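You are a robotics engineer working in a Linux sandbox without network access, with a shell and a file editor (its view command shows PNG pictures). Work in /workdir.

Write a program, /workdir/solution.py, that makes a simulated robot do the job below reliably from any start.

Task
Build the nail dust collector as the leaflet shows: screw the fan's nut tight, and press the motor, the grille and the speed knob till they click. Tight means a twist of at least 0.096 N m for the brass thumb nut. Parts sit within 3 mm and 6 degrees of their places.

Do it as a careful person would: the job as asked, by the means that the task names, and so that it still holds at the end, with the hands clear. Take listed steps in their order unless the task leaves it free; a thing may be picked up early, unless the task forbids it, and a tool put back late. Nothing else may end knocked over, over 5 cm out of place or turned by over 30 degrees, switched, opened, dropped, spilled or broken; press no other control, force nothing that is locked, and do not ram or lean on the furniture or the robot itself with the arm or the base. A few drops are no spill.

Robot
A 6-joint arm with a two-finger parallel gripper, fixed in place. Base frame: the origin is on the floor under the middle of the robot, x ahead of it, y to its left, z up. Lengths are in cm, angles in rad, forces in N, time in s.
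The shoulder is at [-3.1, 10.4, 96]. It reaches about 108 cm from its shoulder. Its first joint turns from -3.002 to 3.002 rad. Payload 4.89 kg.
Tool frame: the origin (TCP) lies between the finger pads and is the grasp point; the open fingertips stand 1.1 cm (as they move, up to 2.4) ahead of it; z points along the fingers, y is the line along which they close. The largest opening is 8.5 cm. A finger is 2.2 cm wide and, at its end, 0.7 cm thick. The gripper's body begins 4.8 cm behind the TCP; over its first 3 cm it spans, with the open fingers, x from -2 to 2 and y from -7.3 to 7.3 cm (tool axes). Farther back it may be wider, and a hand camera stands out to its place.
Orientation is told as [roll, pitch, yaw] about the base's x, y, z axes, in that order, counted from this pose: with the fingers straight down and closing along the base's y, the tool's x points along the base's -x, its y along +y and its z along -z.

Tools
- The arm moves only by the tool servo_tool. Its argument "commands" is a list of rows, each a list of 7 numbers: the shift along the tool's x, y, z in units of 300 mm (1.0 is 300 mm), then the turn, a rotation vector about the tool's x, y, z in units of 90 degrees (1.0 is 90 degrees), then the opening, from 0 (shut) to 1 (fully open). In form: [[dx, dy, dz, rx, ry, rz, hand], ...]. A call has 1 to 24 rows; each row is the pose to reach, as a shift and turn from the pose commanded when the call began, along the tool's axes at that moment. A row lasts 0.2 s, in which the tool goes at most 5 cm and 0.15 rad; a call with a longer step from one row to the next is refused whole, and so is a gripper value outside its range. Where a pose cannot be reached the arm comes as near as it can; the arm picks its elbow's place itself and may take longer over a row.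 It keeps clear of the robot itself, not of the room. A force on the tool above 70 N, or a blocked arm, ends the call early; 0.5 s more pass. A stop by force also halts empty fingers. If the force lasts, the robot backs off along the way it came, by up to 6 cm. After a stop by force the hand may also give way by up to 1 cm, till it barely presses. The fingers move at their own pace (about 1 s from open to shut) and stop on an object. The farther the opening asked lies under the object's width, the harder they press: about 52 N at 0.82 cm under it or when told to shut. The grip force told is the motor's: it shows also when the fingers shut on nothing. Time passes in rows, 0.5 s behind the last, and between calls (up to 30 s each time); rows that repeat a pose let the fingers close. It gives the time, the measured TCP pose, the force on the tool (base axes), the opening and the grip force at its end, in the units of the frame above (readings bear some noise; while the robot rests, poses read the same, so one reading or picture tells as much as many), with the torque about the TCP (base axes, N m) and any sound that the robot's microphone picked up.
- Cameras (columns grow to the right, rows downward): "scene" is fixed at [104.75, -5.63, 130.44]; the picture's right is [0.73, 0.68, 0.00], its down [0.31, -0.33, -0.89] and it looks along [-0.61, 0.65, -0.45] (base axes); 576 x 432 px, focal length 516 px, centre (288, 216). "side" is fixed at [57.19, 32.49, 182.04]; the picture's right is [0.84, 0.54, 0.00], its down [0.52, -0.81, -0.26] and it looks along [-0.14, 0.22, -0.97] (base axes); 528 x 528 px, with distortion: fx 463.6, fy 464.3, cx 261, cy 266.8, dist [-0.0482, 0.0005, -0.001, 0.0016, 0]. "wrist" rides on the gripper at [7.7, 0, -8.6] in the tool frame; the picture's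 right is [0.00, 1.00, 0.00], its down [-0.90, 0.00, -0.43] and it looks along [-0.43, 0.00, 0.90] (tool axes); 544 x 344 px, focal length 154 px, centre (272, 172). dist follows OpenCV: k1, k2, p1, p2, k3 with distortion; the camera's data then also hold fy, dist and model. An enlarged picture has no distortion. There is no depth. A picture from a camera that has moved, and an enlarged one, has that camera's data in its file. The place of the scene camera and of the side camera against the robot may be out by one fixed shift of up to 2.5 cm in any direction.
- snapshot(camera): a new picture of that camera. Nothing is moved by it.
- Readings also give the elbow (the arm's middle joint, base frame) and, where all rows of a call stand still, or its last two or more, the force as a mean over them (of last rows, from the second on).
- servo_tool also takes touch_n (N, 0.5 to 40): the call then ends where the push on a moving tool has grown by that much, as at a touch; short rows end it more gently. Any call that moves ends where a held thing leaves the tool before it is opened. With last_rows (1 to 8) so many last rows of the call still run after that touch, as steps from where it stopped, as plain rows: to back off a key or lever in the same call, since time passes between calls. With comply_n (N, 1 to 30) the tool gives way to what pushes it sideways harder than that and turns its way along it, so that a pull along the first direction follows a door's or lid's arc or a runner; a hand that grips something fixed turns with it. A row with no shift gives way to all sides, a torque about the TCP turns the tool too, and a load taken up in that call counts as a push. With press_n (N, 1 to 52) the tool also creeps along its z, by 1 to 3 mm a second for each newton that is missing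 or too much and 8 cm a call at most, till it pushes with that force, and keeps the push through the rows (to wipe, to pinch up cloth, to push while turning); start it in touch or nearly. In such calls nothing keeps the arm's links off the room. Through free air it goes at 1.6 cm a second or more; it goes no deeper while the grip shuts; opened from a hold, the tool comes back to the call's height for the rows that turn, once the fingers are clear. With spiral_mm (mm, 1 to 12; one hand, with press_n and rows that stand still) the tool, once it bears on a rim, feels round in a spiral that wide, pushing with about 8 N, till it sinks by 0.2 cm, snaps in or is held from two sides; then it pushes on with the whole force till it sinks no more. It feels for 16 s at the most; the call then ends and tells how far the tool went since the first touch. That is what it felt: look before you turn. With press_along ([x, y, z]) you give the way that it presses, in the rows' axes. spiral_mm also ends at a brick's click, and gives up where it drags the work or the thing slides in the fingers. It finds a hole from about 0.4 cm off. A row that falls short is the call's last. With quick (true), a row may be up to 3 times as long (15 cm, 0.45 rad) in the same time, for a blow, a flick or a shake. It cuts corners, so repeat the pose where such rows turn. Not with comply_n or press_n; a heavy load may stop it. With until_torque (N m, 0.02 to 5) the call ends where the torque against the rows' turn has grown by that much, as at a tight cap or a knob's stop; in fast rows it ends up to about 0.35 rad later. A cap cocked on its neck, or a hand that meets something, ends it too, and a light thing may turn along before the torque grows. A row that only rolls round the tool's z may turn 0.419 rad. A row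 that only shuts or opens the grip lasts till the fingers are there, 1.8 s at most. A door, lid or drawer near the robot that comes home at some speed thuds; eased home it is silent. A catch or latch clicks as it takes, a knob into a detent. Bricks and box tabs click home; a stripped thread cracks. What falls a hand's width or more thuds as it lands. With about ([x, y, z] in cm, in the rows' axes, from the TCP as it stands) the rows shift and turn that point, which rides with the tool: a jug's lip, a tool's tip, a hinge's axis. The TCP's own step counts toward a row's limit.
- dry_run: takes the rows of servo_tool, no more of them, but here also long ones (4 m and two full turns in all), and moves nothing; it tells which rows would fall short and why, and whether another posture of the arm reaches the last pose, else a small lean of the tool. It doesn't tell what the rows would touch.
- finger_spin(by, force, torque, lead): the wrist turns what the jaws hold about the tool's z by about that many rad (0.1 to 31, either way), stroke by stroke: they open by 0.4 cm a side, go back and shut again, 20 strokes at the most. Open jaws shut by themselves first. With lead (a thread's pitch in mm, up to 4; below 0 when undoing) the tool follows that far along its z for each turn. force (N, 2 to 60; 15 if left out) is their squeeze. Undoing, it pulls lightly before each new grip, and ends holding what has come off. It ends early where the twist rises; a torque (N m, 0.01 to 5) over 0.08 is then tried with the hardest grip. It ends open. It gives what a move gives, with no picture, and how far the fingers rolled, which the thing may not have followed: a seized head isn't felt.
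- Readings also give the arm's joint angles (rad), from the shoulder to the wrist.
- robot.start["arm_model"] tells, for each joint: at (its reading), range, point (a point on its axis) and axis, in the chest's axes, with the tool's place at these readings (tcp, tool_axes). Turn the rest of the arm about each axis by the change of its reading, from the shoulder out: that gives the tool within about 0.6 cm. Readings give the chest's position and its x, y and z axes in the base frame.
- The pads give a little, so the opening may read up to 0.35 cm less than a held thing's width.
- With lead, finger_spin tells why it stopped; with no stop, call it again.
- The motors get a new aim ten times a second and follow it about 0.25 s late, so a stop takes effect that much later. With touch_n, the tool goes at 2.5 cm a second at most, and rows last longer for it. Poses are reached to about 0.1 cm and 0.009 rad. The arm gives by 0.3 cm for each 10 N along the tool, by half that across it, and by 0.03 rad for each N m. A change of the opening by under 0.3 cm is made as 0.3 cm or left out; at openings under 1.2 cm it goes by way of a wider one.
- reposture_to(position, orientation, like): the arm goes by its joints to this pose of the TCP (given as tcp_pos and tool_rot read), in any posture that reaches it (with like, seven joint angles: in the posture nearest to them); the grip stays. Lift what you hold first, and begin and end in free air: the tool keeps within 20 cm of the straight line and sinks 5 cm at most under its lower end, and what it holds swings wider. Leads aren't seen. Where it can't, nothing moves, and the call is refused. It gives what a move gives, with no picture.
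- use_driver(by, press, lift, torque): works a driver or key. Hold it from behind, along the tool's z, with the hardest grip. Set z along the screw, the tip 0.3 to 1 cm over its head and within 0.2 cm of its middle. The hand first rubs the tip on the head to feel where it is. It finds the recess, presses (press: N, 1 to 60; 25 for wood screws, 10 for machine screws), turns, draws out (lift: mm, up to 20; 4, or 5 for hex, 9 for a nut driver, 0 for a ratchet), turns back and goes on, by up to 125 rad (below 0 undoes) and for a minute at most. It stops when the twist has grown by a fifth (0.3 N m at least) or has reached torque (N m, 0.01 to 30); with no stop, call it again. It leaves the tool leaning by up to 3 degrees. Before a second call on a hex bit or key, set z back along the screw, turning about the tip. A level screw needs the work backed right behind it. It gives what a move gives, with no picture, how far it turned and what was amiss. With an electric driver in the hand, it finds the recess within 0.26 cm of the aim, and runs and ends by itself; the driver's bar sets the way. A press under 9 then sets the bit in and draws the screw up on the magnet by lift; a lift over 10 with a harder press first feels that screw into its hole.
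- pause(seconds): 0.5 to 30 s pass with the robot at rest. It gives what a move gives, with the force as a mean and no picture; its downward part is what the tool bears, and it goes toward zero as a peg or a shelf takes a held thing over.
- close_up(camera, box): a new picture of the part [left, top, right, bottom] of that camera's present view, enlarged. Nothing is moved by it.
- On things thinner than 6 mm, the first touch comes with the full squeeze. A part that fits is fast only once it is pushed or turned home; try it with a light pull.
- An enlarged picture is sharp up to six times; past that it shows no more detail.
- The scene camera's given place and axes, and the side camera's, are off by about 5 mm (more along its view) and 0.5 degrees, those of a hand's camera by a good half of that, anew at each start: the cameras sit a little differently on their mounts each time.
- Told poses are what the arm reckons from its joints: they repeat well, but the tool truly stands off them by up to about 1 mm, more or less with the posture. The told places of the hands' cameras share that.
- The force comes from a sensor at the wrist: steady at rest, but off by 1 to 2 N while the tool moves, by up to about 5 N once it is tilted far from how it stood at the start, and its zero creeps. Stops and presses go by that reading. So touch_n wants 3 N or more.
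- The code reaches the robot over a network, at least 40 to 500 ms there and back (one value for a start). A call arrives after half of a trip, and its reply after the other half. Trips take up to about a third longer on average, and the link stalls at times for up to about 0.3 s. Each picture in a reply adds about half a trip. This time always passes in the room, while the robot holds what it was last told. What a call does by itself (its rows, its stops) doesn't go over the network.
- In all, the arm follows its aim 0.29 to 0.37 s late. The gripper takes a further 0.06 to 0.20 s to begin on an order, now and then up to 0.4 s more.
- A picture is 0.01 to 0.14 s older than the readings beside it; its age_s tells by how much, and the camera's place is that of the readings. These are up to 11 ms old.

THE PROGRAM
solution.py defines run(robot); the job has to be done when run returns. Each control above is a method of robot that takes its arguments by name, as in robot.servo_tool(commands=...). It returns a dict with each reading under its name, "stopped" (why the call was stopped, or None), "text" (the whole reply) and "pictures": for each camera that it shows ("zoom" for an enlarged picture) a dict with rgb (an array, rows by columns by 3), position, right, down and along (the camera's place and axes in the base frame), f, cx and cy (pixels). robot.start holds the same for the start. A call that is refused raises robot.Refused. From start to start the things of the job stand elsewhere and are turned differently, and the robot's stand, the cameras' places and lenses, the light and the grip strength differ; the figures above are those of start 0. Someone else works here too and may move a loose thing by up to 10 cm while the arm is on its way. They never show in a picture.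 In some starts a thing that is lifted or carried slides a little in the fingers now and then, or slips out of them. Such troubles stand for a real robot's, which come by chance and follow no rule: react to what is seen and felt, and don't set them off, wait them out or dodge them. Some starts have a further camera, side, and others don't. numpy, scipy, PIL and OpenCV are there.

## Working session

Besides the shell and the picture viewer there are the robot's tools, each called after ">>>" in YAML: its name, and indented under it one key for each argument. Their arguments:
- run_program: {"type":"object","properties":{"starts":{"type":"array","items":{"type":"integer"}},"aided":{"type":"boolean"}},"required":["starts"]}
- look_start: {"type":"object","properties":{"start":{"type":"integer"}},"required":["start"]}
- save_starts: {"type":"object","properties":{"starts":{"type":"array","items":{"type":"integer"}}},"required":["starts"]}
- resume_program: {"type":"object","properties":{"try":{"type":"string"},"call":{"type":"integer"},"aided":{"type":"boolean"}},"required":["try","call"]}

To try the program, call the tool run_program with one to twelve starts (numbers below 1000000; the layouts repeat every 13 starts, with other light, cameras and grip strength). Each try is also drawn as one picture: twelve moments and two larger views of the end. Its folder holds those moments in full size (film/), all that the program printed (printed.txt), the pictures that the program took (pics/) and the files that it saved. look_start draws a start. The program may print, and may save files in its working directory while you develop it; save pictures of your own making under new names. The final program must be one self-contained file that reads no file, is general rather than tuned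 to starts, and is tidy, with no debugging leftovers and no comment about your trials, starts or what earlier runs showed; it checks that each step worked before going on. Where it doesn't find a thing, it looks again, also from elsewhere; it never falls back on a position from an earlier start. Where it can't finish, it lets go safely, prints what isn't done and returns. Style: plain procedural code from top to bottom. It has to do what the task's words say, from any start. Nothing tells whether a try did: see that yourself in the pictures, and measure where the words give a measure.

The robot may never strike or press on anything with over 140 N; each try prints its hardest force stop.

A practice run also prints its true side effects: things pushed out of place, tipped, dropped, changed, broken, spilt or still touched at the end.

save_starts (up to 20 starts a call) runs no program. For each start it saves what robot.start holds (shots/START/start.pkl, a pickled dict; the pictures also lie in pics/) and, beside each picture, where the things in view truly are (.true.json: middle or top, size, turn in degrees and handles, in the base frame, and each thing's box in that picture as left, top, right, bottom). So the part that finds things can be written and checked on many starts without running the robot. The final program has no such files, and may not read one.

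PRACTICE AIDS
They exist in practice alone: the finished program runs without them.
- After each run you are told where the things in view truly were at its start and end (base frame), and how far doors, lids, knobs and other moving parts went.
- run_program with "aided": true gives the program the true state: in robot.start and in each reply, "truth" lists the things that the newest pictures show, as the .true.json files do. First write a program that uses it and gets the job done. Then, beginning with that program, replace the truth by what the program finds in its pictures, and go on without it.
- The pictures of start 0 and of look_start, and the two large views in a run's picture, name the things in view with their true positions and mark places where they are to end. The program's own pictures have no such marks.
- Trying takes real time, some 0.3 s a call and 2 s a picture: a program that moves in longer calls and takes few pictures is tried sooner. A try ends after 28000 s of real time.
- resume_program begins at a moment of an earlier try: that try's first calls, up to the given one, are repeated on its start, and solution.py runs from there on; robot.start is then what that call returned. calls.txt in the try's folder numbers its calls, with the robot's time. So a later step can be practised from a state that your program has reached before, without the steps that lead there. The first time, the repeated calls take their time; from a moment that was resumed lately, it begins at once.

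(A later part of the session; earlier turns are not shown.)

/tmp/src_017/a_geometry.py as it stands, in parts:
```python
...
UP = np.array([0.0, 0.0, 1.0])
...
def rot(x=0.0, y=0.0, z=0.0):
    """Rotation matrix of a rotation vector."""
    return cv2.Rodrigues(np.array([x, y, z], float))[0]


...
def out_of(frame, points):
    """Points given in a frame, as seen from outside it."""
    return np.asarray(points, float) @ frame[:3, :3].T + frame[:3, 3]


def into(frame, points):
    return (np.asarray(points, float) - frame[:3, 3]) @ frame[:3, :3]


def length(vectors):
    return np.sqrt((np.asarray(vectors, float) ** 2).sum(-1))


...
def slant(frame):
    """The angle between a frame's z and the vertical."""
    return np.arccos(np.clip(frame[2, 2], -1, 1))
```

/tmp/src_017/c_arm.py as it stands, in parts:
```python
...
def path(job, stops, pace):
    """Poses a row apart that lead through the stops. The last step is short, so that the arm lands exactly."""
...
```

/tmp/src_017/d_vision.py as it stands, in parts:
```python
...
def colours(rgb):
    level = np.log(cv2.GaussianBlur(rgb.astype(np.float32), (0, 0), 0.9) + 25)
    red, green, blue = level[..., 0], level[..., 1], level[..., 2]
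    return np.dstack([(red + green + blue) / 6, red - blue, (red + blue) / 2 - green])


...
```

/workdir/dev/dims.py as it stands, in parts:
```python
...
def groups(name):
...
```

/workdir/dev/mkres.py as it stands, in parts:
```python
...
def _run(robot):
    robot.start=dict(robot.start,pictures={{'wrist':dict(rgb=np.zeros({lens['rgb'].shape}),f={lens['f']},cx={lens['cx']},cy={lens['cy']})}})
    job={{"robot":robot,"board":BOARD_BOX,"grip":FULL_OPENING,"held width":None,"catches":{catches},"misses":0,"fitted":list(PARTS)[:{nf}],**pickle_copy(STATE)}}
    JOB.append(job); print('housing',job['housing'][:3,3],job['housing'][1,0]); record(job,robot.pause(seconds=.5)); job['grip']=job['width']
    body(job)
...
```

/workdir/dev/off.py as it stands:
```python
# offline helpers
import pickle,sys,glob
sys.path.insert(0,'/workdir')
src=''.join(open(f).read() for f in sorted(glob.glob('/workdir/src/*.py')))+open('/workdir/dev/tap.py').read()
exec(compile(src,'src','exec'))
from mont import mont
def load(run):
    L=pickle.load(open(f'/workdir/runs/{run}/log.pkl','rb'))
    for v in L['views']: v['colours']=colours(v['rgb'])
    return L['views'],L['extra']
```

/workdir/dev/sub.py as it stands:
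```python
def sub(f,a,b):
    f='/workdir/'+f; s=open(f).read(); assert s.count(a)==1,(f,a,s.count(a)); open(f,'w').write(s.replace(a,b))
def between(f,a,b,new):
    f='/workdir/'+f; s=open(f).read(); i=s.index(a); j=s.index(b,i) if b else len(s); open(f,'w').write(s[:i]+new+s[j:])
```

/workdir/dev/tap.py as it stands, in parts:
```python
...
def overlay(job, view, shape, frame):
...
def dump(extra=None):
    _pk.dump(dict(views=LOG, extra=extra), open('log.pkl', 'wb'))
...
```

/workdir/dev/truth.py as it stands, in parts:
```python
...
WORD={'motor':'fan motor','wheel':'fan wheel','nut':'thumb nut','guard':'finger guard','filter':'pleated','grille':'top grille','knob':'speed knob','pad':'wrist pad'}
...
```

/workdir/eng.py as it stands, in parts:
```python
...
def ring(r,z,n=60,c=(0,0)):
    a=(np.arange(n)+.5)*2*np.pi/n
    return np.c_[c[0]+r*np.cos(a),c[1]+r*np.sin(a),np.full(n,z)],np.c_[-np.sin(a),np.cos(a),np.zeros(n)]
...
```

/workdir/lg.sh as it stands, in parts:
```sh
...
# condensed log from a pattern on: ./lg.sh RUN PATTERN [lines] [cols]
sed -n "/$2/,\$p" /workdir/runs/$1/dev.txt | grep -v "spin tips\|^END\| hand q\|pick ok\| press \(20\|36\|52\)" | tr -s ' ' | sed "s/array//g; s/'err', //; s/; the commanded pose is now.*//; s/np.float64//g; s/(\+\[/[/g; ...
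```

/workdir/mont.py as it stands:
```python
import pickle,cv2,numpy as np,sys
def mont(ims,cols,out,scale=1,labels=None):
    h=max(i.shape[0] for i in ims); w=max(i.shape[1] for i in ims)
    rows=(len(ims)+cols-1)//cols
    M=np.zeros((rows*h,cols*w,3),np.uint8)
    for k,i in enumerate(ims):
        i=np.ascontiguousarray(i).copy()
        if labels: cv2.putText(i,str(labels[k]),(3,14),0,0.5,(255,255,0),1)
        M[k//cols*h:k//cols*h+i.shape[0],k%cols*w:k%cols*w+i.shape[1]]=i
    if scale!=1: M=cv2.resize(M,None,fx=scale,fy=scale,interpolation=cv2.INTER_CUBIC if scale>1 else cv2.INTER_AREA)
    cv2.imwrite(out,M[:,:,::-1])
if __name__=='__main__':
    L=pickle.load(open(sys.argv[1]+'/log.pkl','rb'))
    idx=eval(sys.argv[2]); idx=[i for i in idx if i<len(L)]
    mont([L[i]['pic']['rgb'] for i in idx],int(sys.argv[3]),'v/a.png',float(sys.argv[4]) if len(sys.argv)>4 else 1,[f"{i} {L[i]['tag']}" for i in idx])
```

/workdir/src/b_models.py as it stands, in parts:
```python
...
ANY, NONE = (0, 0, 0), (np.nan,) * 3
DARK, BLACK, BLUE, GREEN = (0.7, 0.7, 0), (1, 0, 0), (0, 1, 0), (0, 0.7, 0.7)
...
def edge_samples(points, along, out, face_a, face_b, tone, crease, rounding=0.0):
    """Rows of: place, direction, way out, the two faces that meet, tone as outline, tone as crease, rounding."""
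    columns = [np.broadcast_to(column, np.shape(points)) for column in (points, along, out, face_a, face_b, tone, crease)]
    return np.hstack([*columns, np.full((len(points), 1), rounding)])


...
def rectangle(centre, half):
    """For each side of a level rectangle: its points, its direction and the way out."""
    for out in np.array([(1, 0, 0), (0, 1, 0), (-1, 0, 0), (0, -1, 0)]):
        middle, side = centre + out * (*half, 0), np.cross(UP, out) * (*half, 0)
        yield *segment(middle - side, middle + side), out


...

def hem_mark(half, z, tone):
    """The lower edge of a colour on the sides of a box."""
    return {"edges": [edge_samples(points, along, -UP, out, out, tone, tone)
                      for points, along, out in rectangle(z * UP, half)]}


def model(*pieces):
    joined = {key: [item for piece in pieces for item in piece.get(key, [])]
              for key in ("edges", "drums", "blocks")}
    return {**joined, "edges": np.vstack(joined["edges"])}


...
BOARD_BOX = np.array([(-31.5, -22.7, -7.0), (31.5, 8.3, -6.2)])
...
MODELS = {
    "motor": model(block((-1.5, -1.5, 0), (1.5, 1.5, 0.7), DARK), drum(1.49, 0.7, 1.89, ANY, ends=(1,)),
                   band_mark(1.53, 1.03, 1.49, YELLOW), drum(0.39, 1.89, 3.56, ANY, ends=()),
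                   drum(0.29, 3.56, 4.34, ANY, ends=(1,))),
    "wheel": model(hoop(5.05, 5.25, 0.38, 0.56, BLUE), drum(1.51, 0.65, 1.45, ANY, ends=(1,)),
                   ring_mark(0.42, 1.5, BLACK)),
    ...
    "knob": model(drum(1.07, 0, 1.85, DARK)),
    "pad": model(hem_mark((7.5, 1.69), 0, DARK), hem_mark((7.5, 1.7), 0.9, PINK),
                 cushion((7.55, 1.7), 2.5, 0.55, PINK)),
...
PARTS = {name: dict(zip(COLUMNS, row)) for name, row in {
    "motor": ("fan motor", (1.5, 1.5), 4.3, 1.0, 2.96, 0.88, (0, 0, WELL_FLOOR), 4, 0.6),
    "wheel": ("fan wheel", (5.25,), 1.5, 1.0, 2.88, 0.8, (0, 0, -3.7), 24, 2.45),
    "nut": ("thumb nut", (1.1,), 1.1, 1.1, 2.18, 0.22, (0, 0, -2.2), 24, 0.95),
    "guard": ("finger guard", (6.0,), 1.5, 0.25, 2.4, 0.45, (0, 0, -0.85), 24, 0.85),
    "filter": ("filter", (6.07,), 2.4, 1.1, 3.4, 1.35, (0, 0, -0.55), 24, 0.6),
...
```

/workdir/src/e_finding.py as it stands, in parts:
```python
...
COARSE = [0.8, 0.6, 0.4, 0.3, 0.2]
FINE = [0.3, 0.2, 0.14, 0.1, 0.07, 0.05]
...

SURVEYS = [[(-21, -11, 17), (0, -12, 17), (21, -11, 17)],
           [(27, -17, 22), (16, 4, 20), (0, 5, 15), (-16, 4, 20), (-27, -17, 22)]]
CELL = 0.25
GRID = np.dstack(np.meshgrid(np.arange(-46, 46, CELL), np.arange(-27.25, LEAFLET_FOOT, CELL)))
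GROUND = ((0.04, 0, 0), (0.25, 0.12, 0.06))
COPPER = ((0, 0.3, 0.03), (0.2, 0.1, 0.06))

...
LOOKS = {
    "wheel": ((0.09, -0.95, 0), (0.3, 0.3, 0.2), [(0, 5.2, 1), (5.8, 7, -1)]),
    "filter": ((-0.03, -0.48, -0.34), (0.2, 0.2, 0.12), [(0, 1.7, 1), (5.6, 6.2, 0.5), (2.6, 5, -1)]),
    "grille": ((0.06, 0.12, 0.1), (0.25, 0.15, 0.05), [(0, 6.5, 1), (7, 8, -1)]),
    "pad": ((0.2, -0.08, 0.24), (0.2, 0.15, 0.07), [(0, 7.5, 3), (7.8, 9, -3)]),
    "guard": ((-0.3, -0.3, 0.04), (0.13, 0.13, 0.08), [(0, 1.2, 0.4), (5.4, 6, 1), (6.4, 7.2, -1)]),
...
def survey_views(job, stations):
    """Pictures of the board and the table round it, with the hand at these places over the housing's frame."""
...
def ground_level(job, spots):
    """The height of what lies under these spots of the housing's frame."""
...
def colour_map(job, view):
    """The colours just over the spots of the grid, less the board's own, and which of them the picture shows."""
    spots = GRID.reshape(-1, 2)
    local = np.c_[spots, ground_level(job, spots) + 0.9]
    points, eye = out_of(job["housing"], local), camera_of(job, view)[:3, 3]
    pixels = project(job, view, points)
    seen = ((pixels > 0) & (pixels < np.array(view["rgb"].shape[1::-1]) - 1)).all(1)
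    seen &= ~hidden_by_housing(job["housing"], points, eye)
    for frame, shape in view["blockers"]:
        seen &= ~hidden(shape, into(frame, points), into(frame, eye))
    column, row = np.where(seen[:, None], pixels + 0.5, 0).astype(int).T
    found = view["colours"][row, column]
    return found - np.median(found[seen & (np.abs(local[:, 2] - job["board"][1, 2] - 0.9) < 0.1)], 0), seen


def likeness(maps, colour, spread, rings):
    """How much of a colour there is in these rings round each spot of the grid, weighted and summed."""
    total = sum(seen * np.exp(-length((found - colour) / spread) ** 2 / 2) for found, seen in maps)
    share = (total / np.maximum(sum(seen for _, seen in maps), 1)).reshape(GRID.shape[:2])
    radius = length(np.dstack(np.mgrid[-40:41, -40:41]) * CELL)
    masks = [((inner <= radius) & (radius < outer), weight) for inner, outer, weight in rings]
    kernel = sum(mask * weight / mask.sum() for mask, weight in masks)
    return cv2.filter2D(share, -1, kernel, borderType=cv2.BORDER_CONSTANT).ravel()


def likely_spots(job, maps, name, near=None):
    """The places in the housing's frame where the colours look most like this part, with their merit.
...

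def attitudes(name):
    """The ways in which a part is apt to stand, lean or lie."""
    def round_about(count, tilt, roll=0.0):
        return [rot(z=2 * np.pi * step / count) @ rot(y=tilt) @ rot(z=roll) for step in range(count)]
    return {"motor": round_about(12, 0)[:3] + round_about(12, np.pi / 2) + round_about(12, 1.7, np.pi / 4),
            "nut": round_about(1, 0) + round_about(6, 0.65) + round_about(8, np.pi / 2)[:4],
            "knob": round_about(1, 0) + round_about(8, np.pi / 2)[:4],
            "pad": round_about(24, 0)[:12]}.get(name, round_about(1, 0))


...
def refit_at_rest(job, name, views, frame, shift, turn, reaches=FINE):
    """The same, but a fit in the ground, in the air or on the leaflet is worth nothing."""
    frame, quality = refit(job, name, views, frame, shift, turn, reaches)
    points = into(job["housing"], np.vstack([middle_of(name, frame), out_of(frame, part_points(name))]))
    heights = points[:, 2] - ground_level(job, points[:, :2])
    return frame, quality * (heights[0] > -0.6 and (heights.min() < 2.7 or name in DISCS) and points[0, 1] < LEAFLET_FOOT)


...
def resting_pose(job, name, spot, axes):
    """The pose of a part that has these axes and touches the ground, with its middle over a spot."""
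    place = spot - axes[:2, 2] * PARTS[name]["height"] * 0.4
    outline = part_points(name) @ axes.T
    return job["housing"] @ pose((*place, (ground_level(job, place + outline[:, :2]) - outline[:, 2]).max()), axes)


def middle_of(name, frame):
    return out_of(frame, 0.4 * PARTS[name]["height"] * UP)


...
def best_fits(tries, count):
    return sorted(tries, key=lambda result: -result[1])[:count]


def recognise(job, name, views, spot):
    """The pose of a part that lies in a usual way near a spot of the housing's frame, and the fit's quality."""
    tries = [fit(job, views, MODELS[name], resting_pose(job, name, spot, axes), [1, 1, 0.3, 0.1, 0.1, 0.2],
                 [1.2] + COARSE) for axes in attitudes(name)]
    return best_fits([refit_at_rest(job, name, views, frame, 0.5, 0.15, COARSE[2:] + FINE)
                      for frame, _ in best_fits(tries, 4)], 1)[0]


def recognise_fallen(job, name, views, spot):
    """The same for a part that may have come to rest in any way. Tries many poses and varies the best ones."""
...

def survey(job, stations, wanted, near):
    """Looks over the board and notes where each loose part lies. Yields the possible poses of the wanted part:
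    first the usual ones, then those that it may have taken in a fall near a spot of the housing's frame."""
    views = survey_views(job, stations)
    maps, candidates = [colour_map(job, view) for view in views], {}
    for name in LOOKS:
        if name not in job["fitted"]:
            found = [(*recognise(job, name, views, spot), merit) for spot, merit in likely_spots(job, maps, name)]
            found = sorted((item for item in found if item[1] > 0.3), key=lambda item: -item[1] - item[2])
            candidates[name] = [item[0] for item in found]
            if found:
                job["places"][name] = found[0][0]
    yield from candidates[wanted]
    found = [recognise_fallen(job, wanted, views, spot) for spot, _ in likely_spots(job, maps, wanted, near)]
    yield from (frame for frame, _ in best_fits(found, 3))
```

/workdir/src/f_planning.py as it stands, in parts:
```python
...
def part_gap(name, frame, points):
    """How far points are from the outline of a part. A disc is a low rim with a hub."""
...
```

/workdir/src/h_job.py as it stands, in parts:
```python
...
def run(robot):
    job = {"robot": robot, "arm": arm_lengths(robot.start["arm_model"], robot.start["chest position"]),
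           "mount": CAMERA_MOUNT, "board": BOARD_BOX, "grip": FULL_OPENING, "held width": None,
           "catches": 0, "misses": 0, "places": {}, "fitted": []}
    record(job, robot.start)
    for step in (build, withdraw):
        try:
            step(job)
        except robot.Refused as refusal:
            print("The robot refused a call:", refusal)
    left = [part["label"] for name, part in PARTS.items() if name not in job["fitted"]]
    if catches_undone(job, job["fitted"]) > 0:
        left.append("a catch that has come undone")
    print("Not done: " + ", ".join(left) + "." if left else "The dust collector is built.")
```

View /workdir/v/a.png

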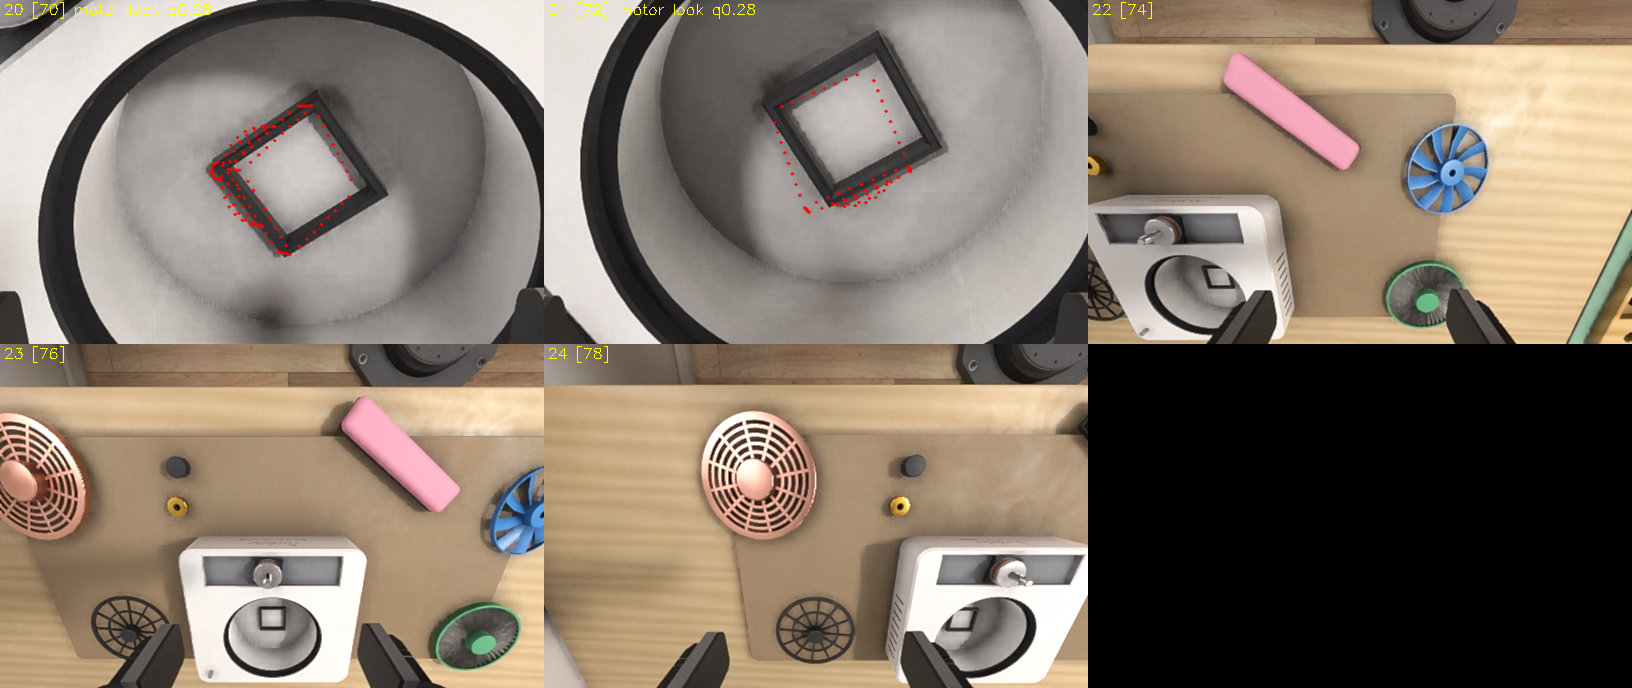

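```bash
cd /workdir && cat dev/truth.py | head -40; cat > /tmp/chg.py <<'E'
exec(open('/workdir/dev/off.py').read()); exec(open('/workdir/dev/truth.py').read())
import os
cases=[]
for d in sorted(glob.glob('/workdir/runs/0[12]*_start*')):
    r=os.path.basename(d)
    if int(r[:3]) not in (16,17,18,19,20,21,25) or not os.path.exists(d+'/log.pkl'): continue
    L=pickle.load(open(d+'/log.pkl','rb')); V,E=L['views'],L['extra']
    S=[i for i,v in enumerate(V) if v.get('phase')=='survey']; groups=[]
    for i in S:
        if groups and i==groups[-1][-1]+1 and V[i].get('name')==V[i-1].get('name') and len(groups[-1])<5: groups[-1].append(i)
        else: groups.append([i])
    for g in groups[1:]:
        if len(g)!=3 or 'fitted' not in V[g[0]]: continue
        v=V[g[0]]; name=v['name']
        t=[t for i in g for t in (V[i]['truth'] or []) if WORD[name] in t['name']]
        if not t: print(r,name,'no truth'); continue
        cases.append(dict(run=r,name=name,first=[V[i] for i in groups[0]],views=[V[i] for i in g],E=E,fitted=v['fitted'],places=v['places'],last=v['last'],t=t[0]))
pickle.dump(cases,open('/tmp/cases.pkl','wb')); print(len(cases))
print([(c['run'][:3]+c['run'][9:],c['name']) for c in cases]); print(cases[0]['last'],cases[-1]['last'],cases[0]['t'])
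E
python3 /tmp/chg.py
```

```text
import json as _json
WORD={'motor':'fan motor','wheel':'fan wheel','nut':'thumb nut','guard':'finger guard','filter':'pleated','grille':'top grille','knob':'speed knob','pad':'wrist pad'}
def truth_frame(name,t,H=None):
    c=np.array(t['centre'],float); y=np.radians(t['yaw']); tl=np.radians(t['tilt'])
    if name=='motor' and tl>1: A=rot(z=y)@rot(y=tl)
    elif tl>.03 and H is not None:
        l=into(H,c); d=[abs(l[0]-31.5),abs(l[0]+31.5),abs(l[1]+22.7),abs(l[1]-8.3)]; out=[0,np.pi,-np.pi/2,np.pi/2][int(np.argmin(d))]
        A=rot(z=out)@rot(y=tl)@rot(z=y-out)
    else: A=rot(z=y)
    return pose(c-A[:,2]*PARTS[name]['height']/2,A)
HXY={0:(47,70.67),1:(42,80.67),2:(47,60.67),3:(42,65.67),4:(42,75.67),5:(47,65.67),6:(47,65.67),7:(47,75.67),8:(47,75.67),9:(52,65.67),10:(57,65.67),11:(52,70.67),12:(47,60.67)}
def truth_job(st):
    S=_pk.load(open(f'/workdir/shots/{st}/start.pkl','rb')); T=_json.load(open(f'/workdir/shots/{st}/pics/000_side.true.json'))['things']
    H=pose([*HXY[st%13],81.0]); job={'misses':0,'held width':None,'fitted':[],'housing':H,'board':BOARD_BOX,'mount':CAMERA_MOUNT,'arm':arm_lengths(S['arm_model'],S['chest position'])}
    job['places']={n:truth_frame(n,next(t for t in T if w in t['name']),H) for n,w in WORD.items()}
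    return job
128
[('0161', 'motor'), ('0161', 'motor'), ('0162', 'wheel'), ('0162', 'nut'), ('0162', 'guard'), ('0162', 'filter'), ('0162', 'grille'), ('0163', 'motor'), ('0163', 'wheel'), ('0163', 'nut'), ('0167', 'motor'), ('0167', 'wheel'), ('01710', 'wheel'), ('01710', 'nut'), ('01710', 'guard'), ('01710', 'filter'), ('01710', 'grille'), ('01710', 'knob'), ('01710', 'knob'), ('01710', 'knob'), ('01710', 'knob'), ('01710', 'knob'), ('01710', 'knob'), ('01710', 'knob'), ('01710', 'knob'), ('01710', 'knob'), ('01710', 'knob'), ('01710', 'knob'), ('0174', 'motor'), ('0174', 'wheel'), ('0174', 'nut'), ('0174', 'guard'), ('0174', 'filter'), ('0174', 'grille'), ('0174', 'knob'), ('0174', 'knob'), ('0174', 'pad'), ('0174', 'pad'), ('0174', 'pad'), ('0174', 'pad'), ('0174', 'pad'), ('0175', 'motor'), ('0175', 'wheel'), ('0175', 'nut'), ('0175', 'guard'), ('0175', 'filter'), ('0175', 'grille'), ('0175', 'knob'), ('0175', 'pad'), ('0176', 'motor'), ('0176', 'wheel'), ('0176', 'nut'), ('0178', 'motor'), ('0178', 'wheel'), ('0178', 'nut'), ('0178', 'nut'), ('0178', 'nut'), ('0178', 'nut'), ('0178', 'nut'), ('0178', 'nut'), ('0178', 'nut'), ('0178', 'nut'), ('0178', 'nut'), ('0178', 'nut'), ('0178', 'nut'), ('0179', 'motor'), ('0179', 'wheel'), ('0179', 'nut'), ('0179', 'guard'), ('0179', 'filter'), ('0179', 'grille'), ('0179', 'knob'), ('0179', 'knob'), ('01828', 'motor'), ('01828', 'motor'), ('01828', 'wheel'), ('02033', 'motor'), ('02033', 'motor'), ('02033', 'motor'), ('02033', 'motor'), ('02033', 'motor'), ('02035', 'nut'), ('02039', 'knob'), ('02041', 'motor'), ('02041', 'motor'), ('02142', 'nut'), ('02142', 'pad'), ('02142', 'pad'), ('02142', 'pad'), ('02143', 'motor'), ('02143', 'nut'), ('02143', 'knob'), ('02143', 'pad'), ('02143', 'pad'), ('02143', 'pad'), ('02143', 'pad'),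 ('02145', 'motor'), ('02145', 'nut'), ('02147', 'motor'), ('02147', 'nut'), ('02147', 'nut'), ('02147', 'nut'), ('02147', 'nut'), ('02147', 'nut'), ('02147', 'nut'), ('02147', 'nut'), ('02147', 'nut'), ('02147', 'nut'), ('02149', 'nut'), ('02152', 'motor'), ('02152', 'motor'), ('02152', 'motor'), ('02152', 'motor'), ('02152', 'motor'), ('02152', 'motor'), ('02152', 'motor'), ('02152', 'motor'), ('02152', 'motor'), ('02152', 'motor'), ('02152', 'motor'), ('02152', 'motor'), ('02152', 'motor'), ('02152', 'motor'), ('02152', 'motor'), ('02554', 'motor'), ('02556', 'motor'), ('02558', 'grille'), ('02563', 'knob')]
[[ 1.    -0.005  0.    41.927]
 [ 0.005  1.     0.    65.794]
 [-0.    -0.     1.    74.737]
 [ 0.     0.     0.     1.   ]] [14.799 -7.684] {'name': 'fan motor', 'centre': [46.7, 63.9, 76.3], 'size': [3.0, 3.0, 4.3], 'yaw': -60.0, 'tilt': 90, 'foot_top_z': [74.8, 77.8]}
```

```bash
cd /workdir && cat > /tmp/chg2.py <<'E'
exec(open('/workdir/dev/off.py').read())
cases=pickle.load(open('/tmp/cases.pkl','rb')); seen_=set(); out=[]
for c in cases:
    key=(c['run'],c['name'],tuple(np.round(np.array(c['t']['centre'][:2])/2)))
    if key in seen_: continue
    seen_.add(key); E=c['E']
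    job=dict(housing=E['H'],mount=E['mount'],board=BOARD_BOX,fitted=[],places=dict(c['places']))
    for v in c['first']+c['views']: v['colours']=colours(v['rgb'])
    first=[colour_map(job,v) for v in c['first']]
    job['fitted']=c['fitted']; maps=[colour_map(job,v) for v in c['views']]
    last=c['last']; near=last if np.ndim(last)==1 else (np.zeros(2) if last is None else into(E['H'],last[:3,3])[:2])
    out.append(dict(run=c['run'],name=c['name'],job=job,first=first,maps=maps,near=near,true=into(E['H'],c['t']['centre']),tilt=c['t']['tilt'],
        off=max(length(a['tool'][:3,3]-b['tool'][:3,3]) for a,b in zip(c['first'],c['views']))))
pickle.dump(out,open('/tmp/maps.pkl','wb')); print(len(out), np.round(sorted(o['off'] for o in out)[::6],2))
E
python3 /tmp/chg2.py; cat > /tmp/chg3.py <<'E'
exec(open('/workdir/dev/off.py').read())
C=pickle.load(open('/tmp/maps.pkl','rb')); spots=GRID.reshape(-1,2)
def share(maps,colour,spread):
    total=sum(seen*np.exp(-length((f-colour)/spread)**2/2) for f,seen in maps); return total/np.maximum(sum(s for _,s in maps),1)
def rings_(v,rings):
    radius=length(np.dstack(np.mgrid[-40:41,-40:41])*CELL); masks=[((a<=radius)&(radius<b),w) for a,b,w in rings]
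    return cv2.filter2D(v.reshape(GRID.shape[:2]),-1,sum(m*w/m.sum() for m,w in masks),borderType=cv2.BORDER_CONSTANT).ravel()
def top(merit,size,n=6):
    merit=merit.copy(); b=[]
    for _ in range(n): b.append((spots[merit.argmax()],merit.max())); merit[length(spots-b[-1][0])<size+2]=-1
    return b
def rank(b,t,size): return next((i for i,(s,_) in enumerate(b) if length(s-t[:2])<1.5+.3*size),9)
def novelty(c,sp=(.08,.1,.06),g=1,ring=None):
    ch=[(f-b,s&sb) for (f,s),(b,sb) in zip(c['maps'],c['first'])]
    new=(1-share(ch,0,sp))*(sum(s for _,s in ch)>0)*(1-g*share(c['maps'],*GROUND))
    size=PARTS[c['name']]['half'][0]
    return rings_(new,ring(size) if ring else [(0,size,1),(size+1,size+2,-.5)])
def weigh(c,m,w=16,o=.3):
    job=c['job']; m=m*np.exp(-(length(spots-c['near'])/w)**2) if w else m.copy()
    P=out_of(job['housing'],np.c_[spots,ground_level(job,spots)+.9])
    for n,F in job['places'].items():
        if n!=c['name'] and n not in job['fitted']: m[part_gap(n,F,P)<.5]*=o
    return m
if __name__=='__main__':
  R=[]
  for c in C:
    size=PARTS[c['name']]['half'][0]; n=novelty(c)
    r=[rank(likely_spots(c['job'],c['maps'],c['name'],c['near']),c['true'],size),rank(top(weigh(c,n),size),c['true'],size),rank(top(weigh(c,n,25),size),c['true'],size),rank(top(weigh(c,n,0),size),c['true'],size)]
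    R.append(r)
    if max(r[:3])>0: print(c['run'],c['name'],np.round(c['true']),c['tilt'],'near',np.round(c['near']),r,[(np.round(s).tolist(),round(v,2)) for s,v in top(weigh(c,n,25),size,2)])
  R=np.array(R); print((R==0).mean(0),(R<3).mean(0))
E
python3 /tmp/chg3.py | sed 's/np.float64//g' | cut -c1-170
```

```text
78 [0.07 0.12 0.13 0.14 0.15 0.16 0.17 0.18 0.19 0.2  0.22 0.23 0.26]
016_start2 nut [ 14. -13.  -5.] 90 near [ 5. -7.] [0, 3, 1, 0] [([2.0, -2.0], (0.66)), ([13.0, -13.0], (0.64))]
016_start2 guard [20.  3. -5.] 0 near [11.  1.] [0, 1, 1, 1] [([0.0, -0.0], (0.58)), ([20.0, 2.0], (0.28))]
016_start3 nut [  0. -10.  -0.] 180 near [-0.  0.] [0, 3, 0, 0] [([0.0, -10.0], (0.79)), ([2.0, -2.0], (0.69))]
017_start10 wheel [-5. -3.  1.] 0 near [ 0. -0.] [1, 1, 0, 0] [([-4.0, -3.0], (0.67)), ([1.0, 2.0], (0.58))]
017_start10 guard [17.  1. -6.] 0 near [ 7. -0.] [0, 1, 1, 1] [([0.0, -1.0], (0.64)), ([17.0, 0.0], (0.45))]
017_start4 nut [ 2. -3. -3.] 5 near [0. 0.] [0, 4, 9, 9] [([-2.0, 4.0], (0.69)), ([-0.0, -2.0], (0.68))]
017_start4 guard [20.  3. -5.] 0 near [10.  1.] [0, 1, 1, 1] [([0.0, -1.0], (0.6)), ([20.0, 3.0], (0.37))]
017_start4 knob [ 14. -14.  -5.] 0 near [-0.  0.] [0, 9, 9, 9] [([1.0, -2.0], (0.62)), ([-2.0, -6.0], (0.58))]
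017_start4 pad [ -5. -15.  -5.] 0 near [-5. -9.] [0, 1, 1, 1] [([0.0, -1.0], (0.51)), ([-5.0, -13.0], (0.37))]
017_start5 nut [ 0.  0. -1.] 0 near [0. 0.] [0, 9, 9, 9] [([0.0, -2.0], (0.68)), ([0.0, 4.0], (0.68))]
017_start5 guard [13.  1. -2.] 40 near [ 0. -0.] [9, 1, 1, 0] [([-0.0, -1.0], (0.68)), ([13.0, 1.0], (0.54))]
017_start5 filter [-12.   3.  -1.] 53 near [-3.  1.] [9, 1, 1, 1] [([-0.0, -0.0], (0.67)), ([-10.0, 4.0], (0.56))]
017_start5 pad [ -2. -17.  -5.] 180 near [ 5. -9.] [1, 9, 1, 1] [([0.0, -1.0], (0.53)), ([-2.0, -17.0], (0.29))]
017_start6 motor [-21. -13.  -5.] 90 near [-0.  0.] [2, 2, 0, 0] [([-20.0, -12.0], (0.33)), ([0.0, 1.0], (0.15))]
017_start8 nut [ -7. -15.  -5.] 90 near [-1. -3.] [0, 9, 2, 0] [([-1.0, -2.0], (0.7)), ([3.0, -2.0], (0.68))]
017_start9 nut [ 3. -0. -3.] 5 near [ 0. -0.] [0, 9, 5, 5] [([2.0, -2.0], (0.69)), ([-1.0, 4.0], (0.68))]
017_start9 filter [-14.   2.  -2.] 37 near [-3.  0.] [0, 1, 1, 1] [([0.0, -0.0], (0.71)), ([-14.0, 2.0], (0.56))]
017_start9 grille [17. -9. -5.] 0 near [ 7. -4.] [0, 1, 0, 0] [([16.0, -9.0], (0.61)), ([0.0, -0.0], (0.59))]
017_start9 knob [ 4. -9.  0.] 90 near [7. 3.] [0, 4, 0, 0] [([4.0, -10.0], (0.65)), ([0.0, -2.0], (0.58))]
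020_start33 motor [-1.  2. -4.] 90 near [-0. -0.] [0, 1, 1, 1] [([-4.0, 2.0], (0.72)), ([0.0, 2.0], (0.58))]
020_start33 motor [-0.  0. -3.] 20 near [-1. -1.] [9, 0, 0, 0] [([0.0, -2.0], (0.68)), ([-1.0, -7.0], (0.49))]
020_start41 motor [-0.  0. -3.] 0 near [0. 0.] [9, 0, 0, 0] [([0.0, -1.0], (0.6)), ([-2.0, 2.0], (0.23))]
021_start42 nut [  1. -10.  -0.] 0 near [ 0. -0.] [0, 2, 0, 0] [([1.0, -10.0], (0.82)), ([-2.0, -2.0], (0.7))]
021_start42 pad [ -5. -19.  -5.] 180 near [-0. -9.] [2, 1, 1, 1] [([0.0, -1.0], (0.53)), ([-5.0, -17.0], (0.25))]
021_start43 nut [ 2. -3. -3.] 5 near [0. 0.] [0, 9, 9, 9] [([-0.0, -2.0], (0.69)), ([-2.0, 4.0], (0.69))]
021_start43 knob [20. -9. -5.] 90 near [9. 3.] [0, 9, 0, 0] [([20.0, -9.0], (0.63)), ([0.0, -2.0], (0.54))]
021_start43 pad [ -4. -17.  -5.] 180 near [-0. -9.] [1, 9, 1, 1] [([0.0, -1.0], (0.55)), ([-4.0, -17.0], (0.31))]
021_start43 pad [-0. -9.  1.] 180 near [-0. -9.] [1, 9, 9, 9] [([0.0, -5.0], (0.52)), ([3.0, 4.0], (0.27))]
021_start45 motor [-0. -0. -3.] 24 near [-0.  0.] [9, 0, 0, 0] [([0.0, -0.0], (0.63)), ([4.0, -2.0], (0.23))]
021_start45 nut [  5. -10.   0.] 157 near [ 0. -0.] [0, 5, 0, 0] [([5.0, -10.0], (0.75)), ([0.0, -2.0], (0.68))]
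021_start47 motor [-8. -7.  2.] 0 near [-0. -0.] [1, 0, 0, 0] [([-7.0, -7.0], (0.62)), ([1.0, -2.0], (0.17))]
021_start47 nut [-2. -4. -2.] 88 near [ 0. -0.] [0, 9, 9, 9] [([0.0, -2.0], (0.69)), ([-1.0, 4.0], (0.68))]
021_start47 nut [-3. -3. -2.] 90 near [-6. -7.] [0, 1, 1, 4] [([-0.0, -2.0], (0.64)), ([-4.0, -1.0], (0.62))]
021_start49 nut [-4. -5.  1.] 0 near [ 0. -0.] [0, 2, 0, 0] [([-4.0, -5.0], (0.74)), ([3.0, -2.0], (0.7))]
021_start52 motor [ 3.  2. -4.] 114 near [0. 0.] [9, 0, 0, 0] [([4.0, 0.0], (0.79)), ([2.0, 3.0], (0.29))]
025_start54 motor [ 0. -9.  1.] 0 near [ 0. -1.] [9, 0, 0, 0] [([2.0, -9.0], (0.56)), ([-2.0, -9.0], (0.44))]
[0.821 0.615 0.731 0.705] [0.91  0.808 0.91  0.897]
```

```bash
cd /workdir && nproc && python3 - <<'E'
exec(open('dev/sub.py').read())
f='src/e_finding.py'
between(f,'def likeness','def attitudes','''def likeness(maps, colour, spread):
    """How like a colour each spot of the grid is, as a mean over the pictures that show it."""
    total = sum(seen * np.exp(-length((found - colour) / spread) ** 2 / 2) for found, seen in maps)
    return total / np.maximum(sum(seen for _, seen in maps), 1)


def ring_sum(values, rings):
    """The means of the values in these rings round each spot of the grid, weighted and summed."""
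    radius = length(np.dstack(np.mgrid[-40:41, -40:41]) * CELL)
    masks = [((inner <= radius) & (radius < outer), weight) for inner, outer, weight in rings]
    kernel = sum(mask * weight / mask.sum() for mask, weight in masks)
    return cv2.filter2D(values.reshape(GRID.shape[:2]), -1, kernel, borderType=cv2.BORDER_CONSTANT).ravel()


def colour_merit(maps, name):
    """How much the colours round each spot of the grid look like this part."""
    colour, spread, rings = LOOKS[name]
    merit = ring_sum(likeness(maps, colour, spread), rings)
    if name == "motor":
        merit *= 8 * np.sqrt(np.abs(ring_sum(likeness(maps, *COPPER), [(0, 2, 1)])))
    return merit


def change_merit(job, maps, earlier_maps, size):
    """How surely something of this size has turned up at each spot of the grid. Fitted parts do not count."""
    changes = [(found - earlier, seen & shown) for (found, seen), (earlier, shown) in zip(maps, earlier_maps)]
    known = np.any([seen for _, seen in changes], 0) & (length(SPOTS) > 7.5 * bool(job["fitted"]))
    new = known * (1 - likeness(changes, *UNCHANGED)) * (1 - likeness(maps, *GROUND))
    return ring_sum(new, [(0, size, 1), (size + 1, size + 2, -0.5)])


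def best_spots(job, name, merit, least):
    """Up to three spots where the merit peaks, with their merit. Those under other loose parts count less."""
    points = out_of(job["housing"], np.c_[SPOTS, ground_level(job, SPOTS) + 0.9])
    for other, frame in job["places"].items():
        if other != name and other not in job["fitted"]:
            merit = merit * np.where(part_gap(other, frame, points) < 0.5, 0.3, 1)
    best = []
    for _ in range(3):
        best.append((SPOTS[merit.argmax()], merit.max()))
        merit = np.where(length(SPOTS - best[-1][0]) < PARTS[name]["half"][0] + 2, -1, merit)
    return [(spot, value) for spot, value in best if value > least * max(best[0][1], 0.05)]


''')
sub(f,'''GROUND = ((0.04, 0, 0), (0.25, 0.12, 0.06))
''','''SPOTS = GRID.reshape(-1, 2)

# Colours against the board's, with their spreads.
GROUND = ((0.04, 0, 0), (0.25, 0.12, 0.06))
UNCHANGED = ((0, 0, 0), (0.08, 0.1, 0.06))
''')
sub(f,'''    spots = GRID.reshape(-1, 2)
    local = np.c_[spots, ground_level(job, spots) + 0.9]
''','''    local = np.c_[SPOTS, ground_level(job, SPOTS) + 0.9]
''')
between(f,'def survey(job',None,'''def usual_poses(job, name, views, maps):
    """The poses in which a part seems to lie in a usual way on the bare board or table, the likeliest first."""
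    size = PARTS[name]["half"][0]
    merit = colour_merit(maps, name) * (0.1 + ring_sum(likeness(maps, *GROUND), [(size + 1, size + 2, 1)]))
    found = [(*recognise(job, name, views, spot), value) for spot, value in best_spots(job, name, merit, 0.4)]
    return [frame for frame, quality, _ in sorted(found, key=lambda item: -item[1] - item[2]) if quality > 0.3]


def fallen_poses(job, name, views, maps, earlier_maps, near):
    """The poses that a part may have taken in a fall near a spot: where its colour shows or something is new."""
    nearness = np.exp(-(length(SPOTS - near) / 16) ** 2)
    change = change_merit(job, maps, earlier_maps, PARTS[name]["half"][0]) * nearness ** 0.4
    spots = best_spots(job, name, colour_merit(maps, name) * nearness, 0) + best_spots(job, name, change, 0.5)
    found = [best_fits([recognise(job, name, views, spot), recognise_fallen(job, name, views, spot)], 1)[0]
             for spot, _ in spots]
    frames = []
    for frame, _ in best_fits(found, len(found)):
        if all(length(middle_of(name, frame) - middle_of(name, other)) > 1.5 for other in frames):
            frames.append(frame)
    return frames


def survey(job, stations, wanted, near):
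    """Looks over the board and notes where each loose part lies. Yields the possible poses of the wanted part."""
    views = survey_views(job, stations)
    maps = [colour_map(job, view) for view in views]
    earlier_maps, poses = job["first maps"].setdefault(stations, maps), {}
    for name in LOOKS:
        if name not in job["fitted"]:
            poses[name] = usual_poses(job, name, views, maps)
            if poses[name]:
                job["places"][name] = poses[name][0]
    yield from poses[wanted]
    yield from fallen_poses(job, wanted, views, maps, earlier_maps, near)
''')
sub(f,'''SURVEYS = [[(-21, -11, 17), (0, -12, 17), (21, -11, 17)],
           [(27, -17, 22), (16, 4, 20), (0, 5, 15), (-16, 4, 20), (-27, -17, 22)]]''','''SURVEYS = (((-21, -11, 17), (0, -12, 17), (21, -11, 17)),
           ((27, -17, 22), (16, 4, 20), (0, 5, 15), (-16, 4, 20), (-27, -17, 22)))''')
sub('src/h_job.py','''"catches": 0, "misses": 0, "places": {}, "fitted": []}''','''"catches": 0, "misses": 0, "places": {}, "first maps": {}, "fitted": []}''')
sub('dev/mkres.py','''"misses":0,''','''"misses":0,"first maps":{{}},''')
E
cat > /tmp/chg4.py <<'E'
exec(open('/workdir/dev/off.py').read())
import multiprocessing as mp,time
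cases=pickle.load(open('/tmp/cases.pkl','rb')); seen_=set(); C=[]
for c in cases:
    key=(c['run'],c['name'],tuple(np.round(np.array(c['t']['centre'][:2])/2)))
    if key not in seen_: seen_.add(key); C.append(c)
def one(i):
    c=C[i]; E=c['E']; name=c['name']; t0=time.time()
    job=dict(housing=E['H'],mount=E['mount'],board=BOARD_BOX,fitted=[],places=dict(c['places']))
    for v in c['first']+c['views']: v['colours']=colours(v['rgb'])
    first=[colour_map(job,v) for v in c['first']]
    job['fitted']=c['fitted']; maps=[colour_map(job,v) for v in c['views']]
    last=c['last']; near=last if np.ndim(last)==1 else (np.zeros(2) if last is None else into(E['H'],last[:3,3])[:2])
    U=usual_poses(job,name,c['views'],maps); d=lambda F: round(float(length((middle_of(name,F)-c['t']['centre'])[:2])),1)
    if U and d(U[0])<1.2: return None
    F=fallen_poses(job,name,c['views'],maps,first,near)
    return f"{c['run']} {name} {np.round(into(E['H'],c['t']['centre']))} {c['t']['tilt']} usual {[d(f) for f in U]} fallen {[d(f) for f in F]} {time.time()-t0:.0f}s"
with mp.Pool() as p:
    for r in p.imap(one,range(len(C))):
        if r: print(r)
E
time OMP_NUM_THREADS=1 python3 /tmp/chg4.py
```

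```text
2
016_start7 motor [-20. -14.  -5.] 90 usual [1.2] fallen [0.4, 6.6] 24s
017_start10 wheel [-5. -3.  1.] 0 usual [] fallen [0.1, 9.8, 7.1] 22s
017_start5 guard [13.  1. -2.] 40 usual [1.4] fallen [0.5, 8.9, 13.6, 13.7] 26s
017_start5 filter [-12.   3.  -1.] 53 usual [] fallen [1.6, 2.0, 3.5, 8.9] 18s
017_start5 pad [ -2. -17.  -5.] 180 usual [] fallen [0.3, 18.0, 7.0] 15s
017_start8 wheel [-6. -4.  1.] 0 usual [] fallen [0.3, 6.8, 4.8] 22s
017_start9 wheel [-6. -4.  1.] 0 usual [] fallen [0.1, 12.4, 6.3] 23s
017_start9 filter [-14.   2.  -2.] 37 usual [] fallen [0.2, 7.2, 9.5, 1.0] 22s
020_start33 motor [-1.  2. -4.] 90 usual [2.1, 18.8, 52.5] fallen [5.5, 0.4, 2.4, 1.8, 4.8] 30s
020_start33 motor [-0.  0. -3.] 20 usual [17.9, 17.1] fallen [10.6, 9.5, 5.9, 2.6, 5.5, 3.9] 38s
020_start41 motor [-0.  0. -3.] 0 usual [38.2, 21.6] fallen [7.5, 10.6, 0.2, 6.1] 25s
021_start42 pad [ -5. -19.  -5.] 180 usual [] fallen [20.4, 0.3, 16.0] 15s
021_start43 motor [ 0. -3. -4.] 90 usual [25.9, 30.3, 18.2] fallen [2.0, 0.2, 10.1] 27s
021_start43 pad [ -4. -17.  -5.] 180 usual [] fallen [0.3, 18.1, 13.9] 15s
021_start45 motor [-0. -0. -3.] 24 usual [23.4, 21.1] fallen [10.7, 0.2, 7.9, 1.0] 25s
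021_start47 motor [-8. -7.  2.] 0 usual [21.3, 38.0, 15.4] fallen [22.3, 0.1, 16.7] 26s
021_start52 motor [ 3.  2. -4.] 114 usual [18.8, 18.8, 12.2] fallen [4.7, 6.1, 13.1, 0.4] 24s
025_start54 motor [ 0. -9.  1.] 0 usual [29.7, 27.5] fallen [17.6, 19.0, 0.0, 15.4] 31s
real	4m3.146s
user	7m54.586s
sys	0m3.268s
```

```bash
cd /workdir && python3 - <<'E'
exec(open('dev/sub.py').read())
f='src/b_models.py'
between(f,'def hem_mark','def model','''def hem_mark(half, z, tone, underside=False):
    """The lower edge of a colour on the sides of a box. With underside, the box ends there."""
    return {"edges": [edge_samples(points, along, out - UP if underside else -UP, out, -UP if underside else out,
                                   tone, ANY if underside else tone)
                      for points, along, out in rectangle(z * UP, half)]}


''')
sub(f,'''    "pad": model(hem_mark((7.5, 1.69), 0, DARK), hem_mark''','''    "pad": model(hem_mark((7.5, 1.69), 0, DARK, underside=True), hem_mark''')
f='src/e_finding.py'
sub(f,'''            "pad": round_about(24, 0)[:12]}.get(name, round_about(1, 0))''','''            "pad": round_about(24, 0)[:12] + round_about(24, np.pi)[:12]}.get(name, round_about(1, 0))''')
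E
cat > /tmp/padfit.py <<'E'
exec(open('/workdir/dev/off.py').read()); exec(open('/workdir/dev/truth.py').read())
ims=[];labs=[]
for run in ('021_start42','021_start43','017_start5','025_start53','025_start56','025_start60'):
    V,E=load(run); job=dict(housing=E['H'],mount=E['mount'],board=BOARD_BOX,fitted=list(PARTS)[:7],places={})
    I=[i for i,v in enumerate(V) if v.get('name')=='pad' and v.get('phase')=='look']; done=set()
    for i in I[::2]:
        views=V[i:i+2]; t=next((t for t in views[1]['truth'] if 'wrist pad' in t['name']),None)
        if t is None or (key:=(tuple(np.round(t['centre'][:2])),t['tilt'])) in done: continue
        done.add(key); spot=into(E['H'],t['centre'])[:2]
        R=[]
        for tilt in (0,np.pi):
            F=resting_pose(job,'pad',spot,rot(z=np.radians(t['yaw']))@rot(x=tilt)); R.append(refit_at_rest(job,'pad',views,F,.5,.15,COARSE+FINE))
        F,q=recognise(job,'pad',views,spot)
        print(run,views[0]['n'],np.round(into(E['H'],t['centre'])),t['tilt'],'old q',round(views[0]['q'],2),'up/down',[round(r[1],2) for r in R],'recog',round(q,2),round(slant(F),2),np.round(out_of(F,1.25*UP)-t['centre'],2))
        if t['tilt']>100 and len(ims)<6: ims+=[overlay(job,v,MODELS['pad'],F) for v in views]
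mont(ims,3,'/workdir/v/a.png',1,['']*len(ims))
E
python3 /tmp/padfit.py | sed 's/np.float64//g'
```

```text
021_start42 298 [ -6. -18.  -5.] 0 old q 0.84 up/down [(0.88), (0.28)] recog 0.88 0.05 [ 0.05 -0.04  0.01]
021_start42 309 [ -5. -19.  -5.] 180 old q 0.27 up/down [(0.54), (0.66)] recog 0.66 3.08 [-0.   -0.03 -0.01]
021_start43 383 [ -7. -18.  -5.] 0 old q 0.86 up/down [(0.89), (0.3)] recog 0.9 0.06 [-0.01  0.02  0.01]
021_start43 394 [ -4. -17.  -5.] 180 old q 0.25 up/down [(0.47), (0.8)] recog 0.8 3.1 [ 0.04 -0.01 -0.01]
021_start43 457 [-24. -15.  -5.] 180 old q 0.45 up/down [(0.49), (0.79)] recog 0.79 3.07 [ 0.02 -0.05 -0.13]
021_start43 527 [-0. -9.  1.] 180 old q 0.41 up/down [(0.42), (0.72)] recog 0.72 3.04 [-0.06 -0.   -0.05]
017_start5 330 [ -7. -23.  -5.] 0 old q 0.75 up/down [(0.75), (0.36)] recog 0.75 0.07 [-0.06  0.02 -0.  ]
017_start5 347 [ -2. -17.  -5.] 180 old q 0.44 up/down [(0.45), (0.82)] recog 0.82 3.11 [-0.14  0.01 -0.06]
025_start53 218 [ -7. -18.  -5.] 0 old q 0.85 up/down [(0.88), (0.27)] recog 0.89 0.05 [ 0.02  0.01 -0.03]
025_start53 235 [-0. -9.  1.] 0 old q 0.9 up/down [(0.93), (0.44)] recog 0.93 0.06 [-0.    0.04 -0.11]
025_start56 283 [ -6. -18.  -5.] 0 old q 0.95 up/down [(0.98), (0.31)] recog 0.98 0.04 [0.03 0.01 0.05]
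025_start56 294 [-0. -9.  1.] 15 old q 0.73 up/down [(0.73), (0.28)] recog 0.73 0.32 [ 0.01  0.04 -0.14]
025_start56 315 [ 0. -9.  1.] 0 old q 0.88 up/down [(0.9), (0.46)] recog 0.91 0.02 [-0.02 -0.02 -0.07]
025_start60 228 [ -6. -18.  -5.] 0 old q 0.97 up/down [(0.98), (0.29)] recog 0.98 0.02 [ 0.03 -0.02  0.1 ]
025_start60 245 [-0. -9.  1.] 0 old q 0.92 up/down [(0.94), (0.39)] recog 0.94 0.07 [ 0.02 -0.01 -0.04]
```

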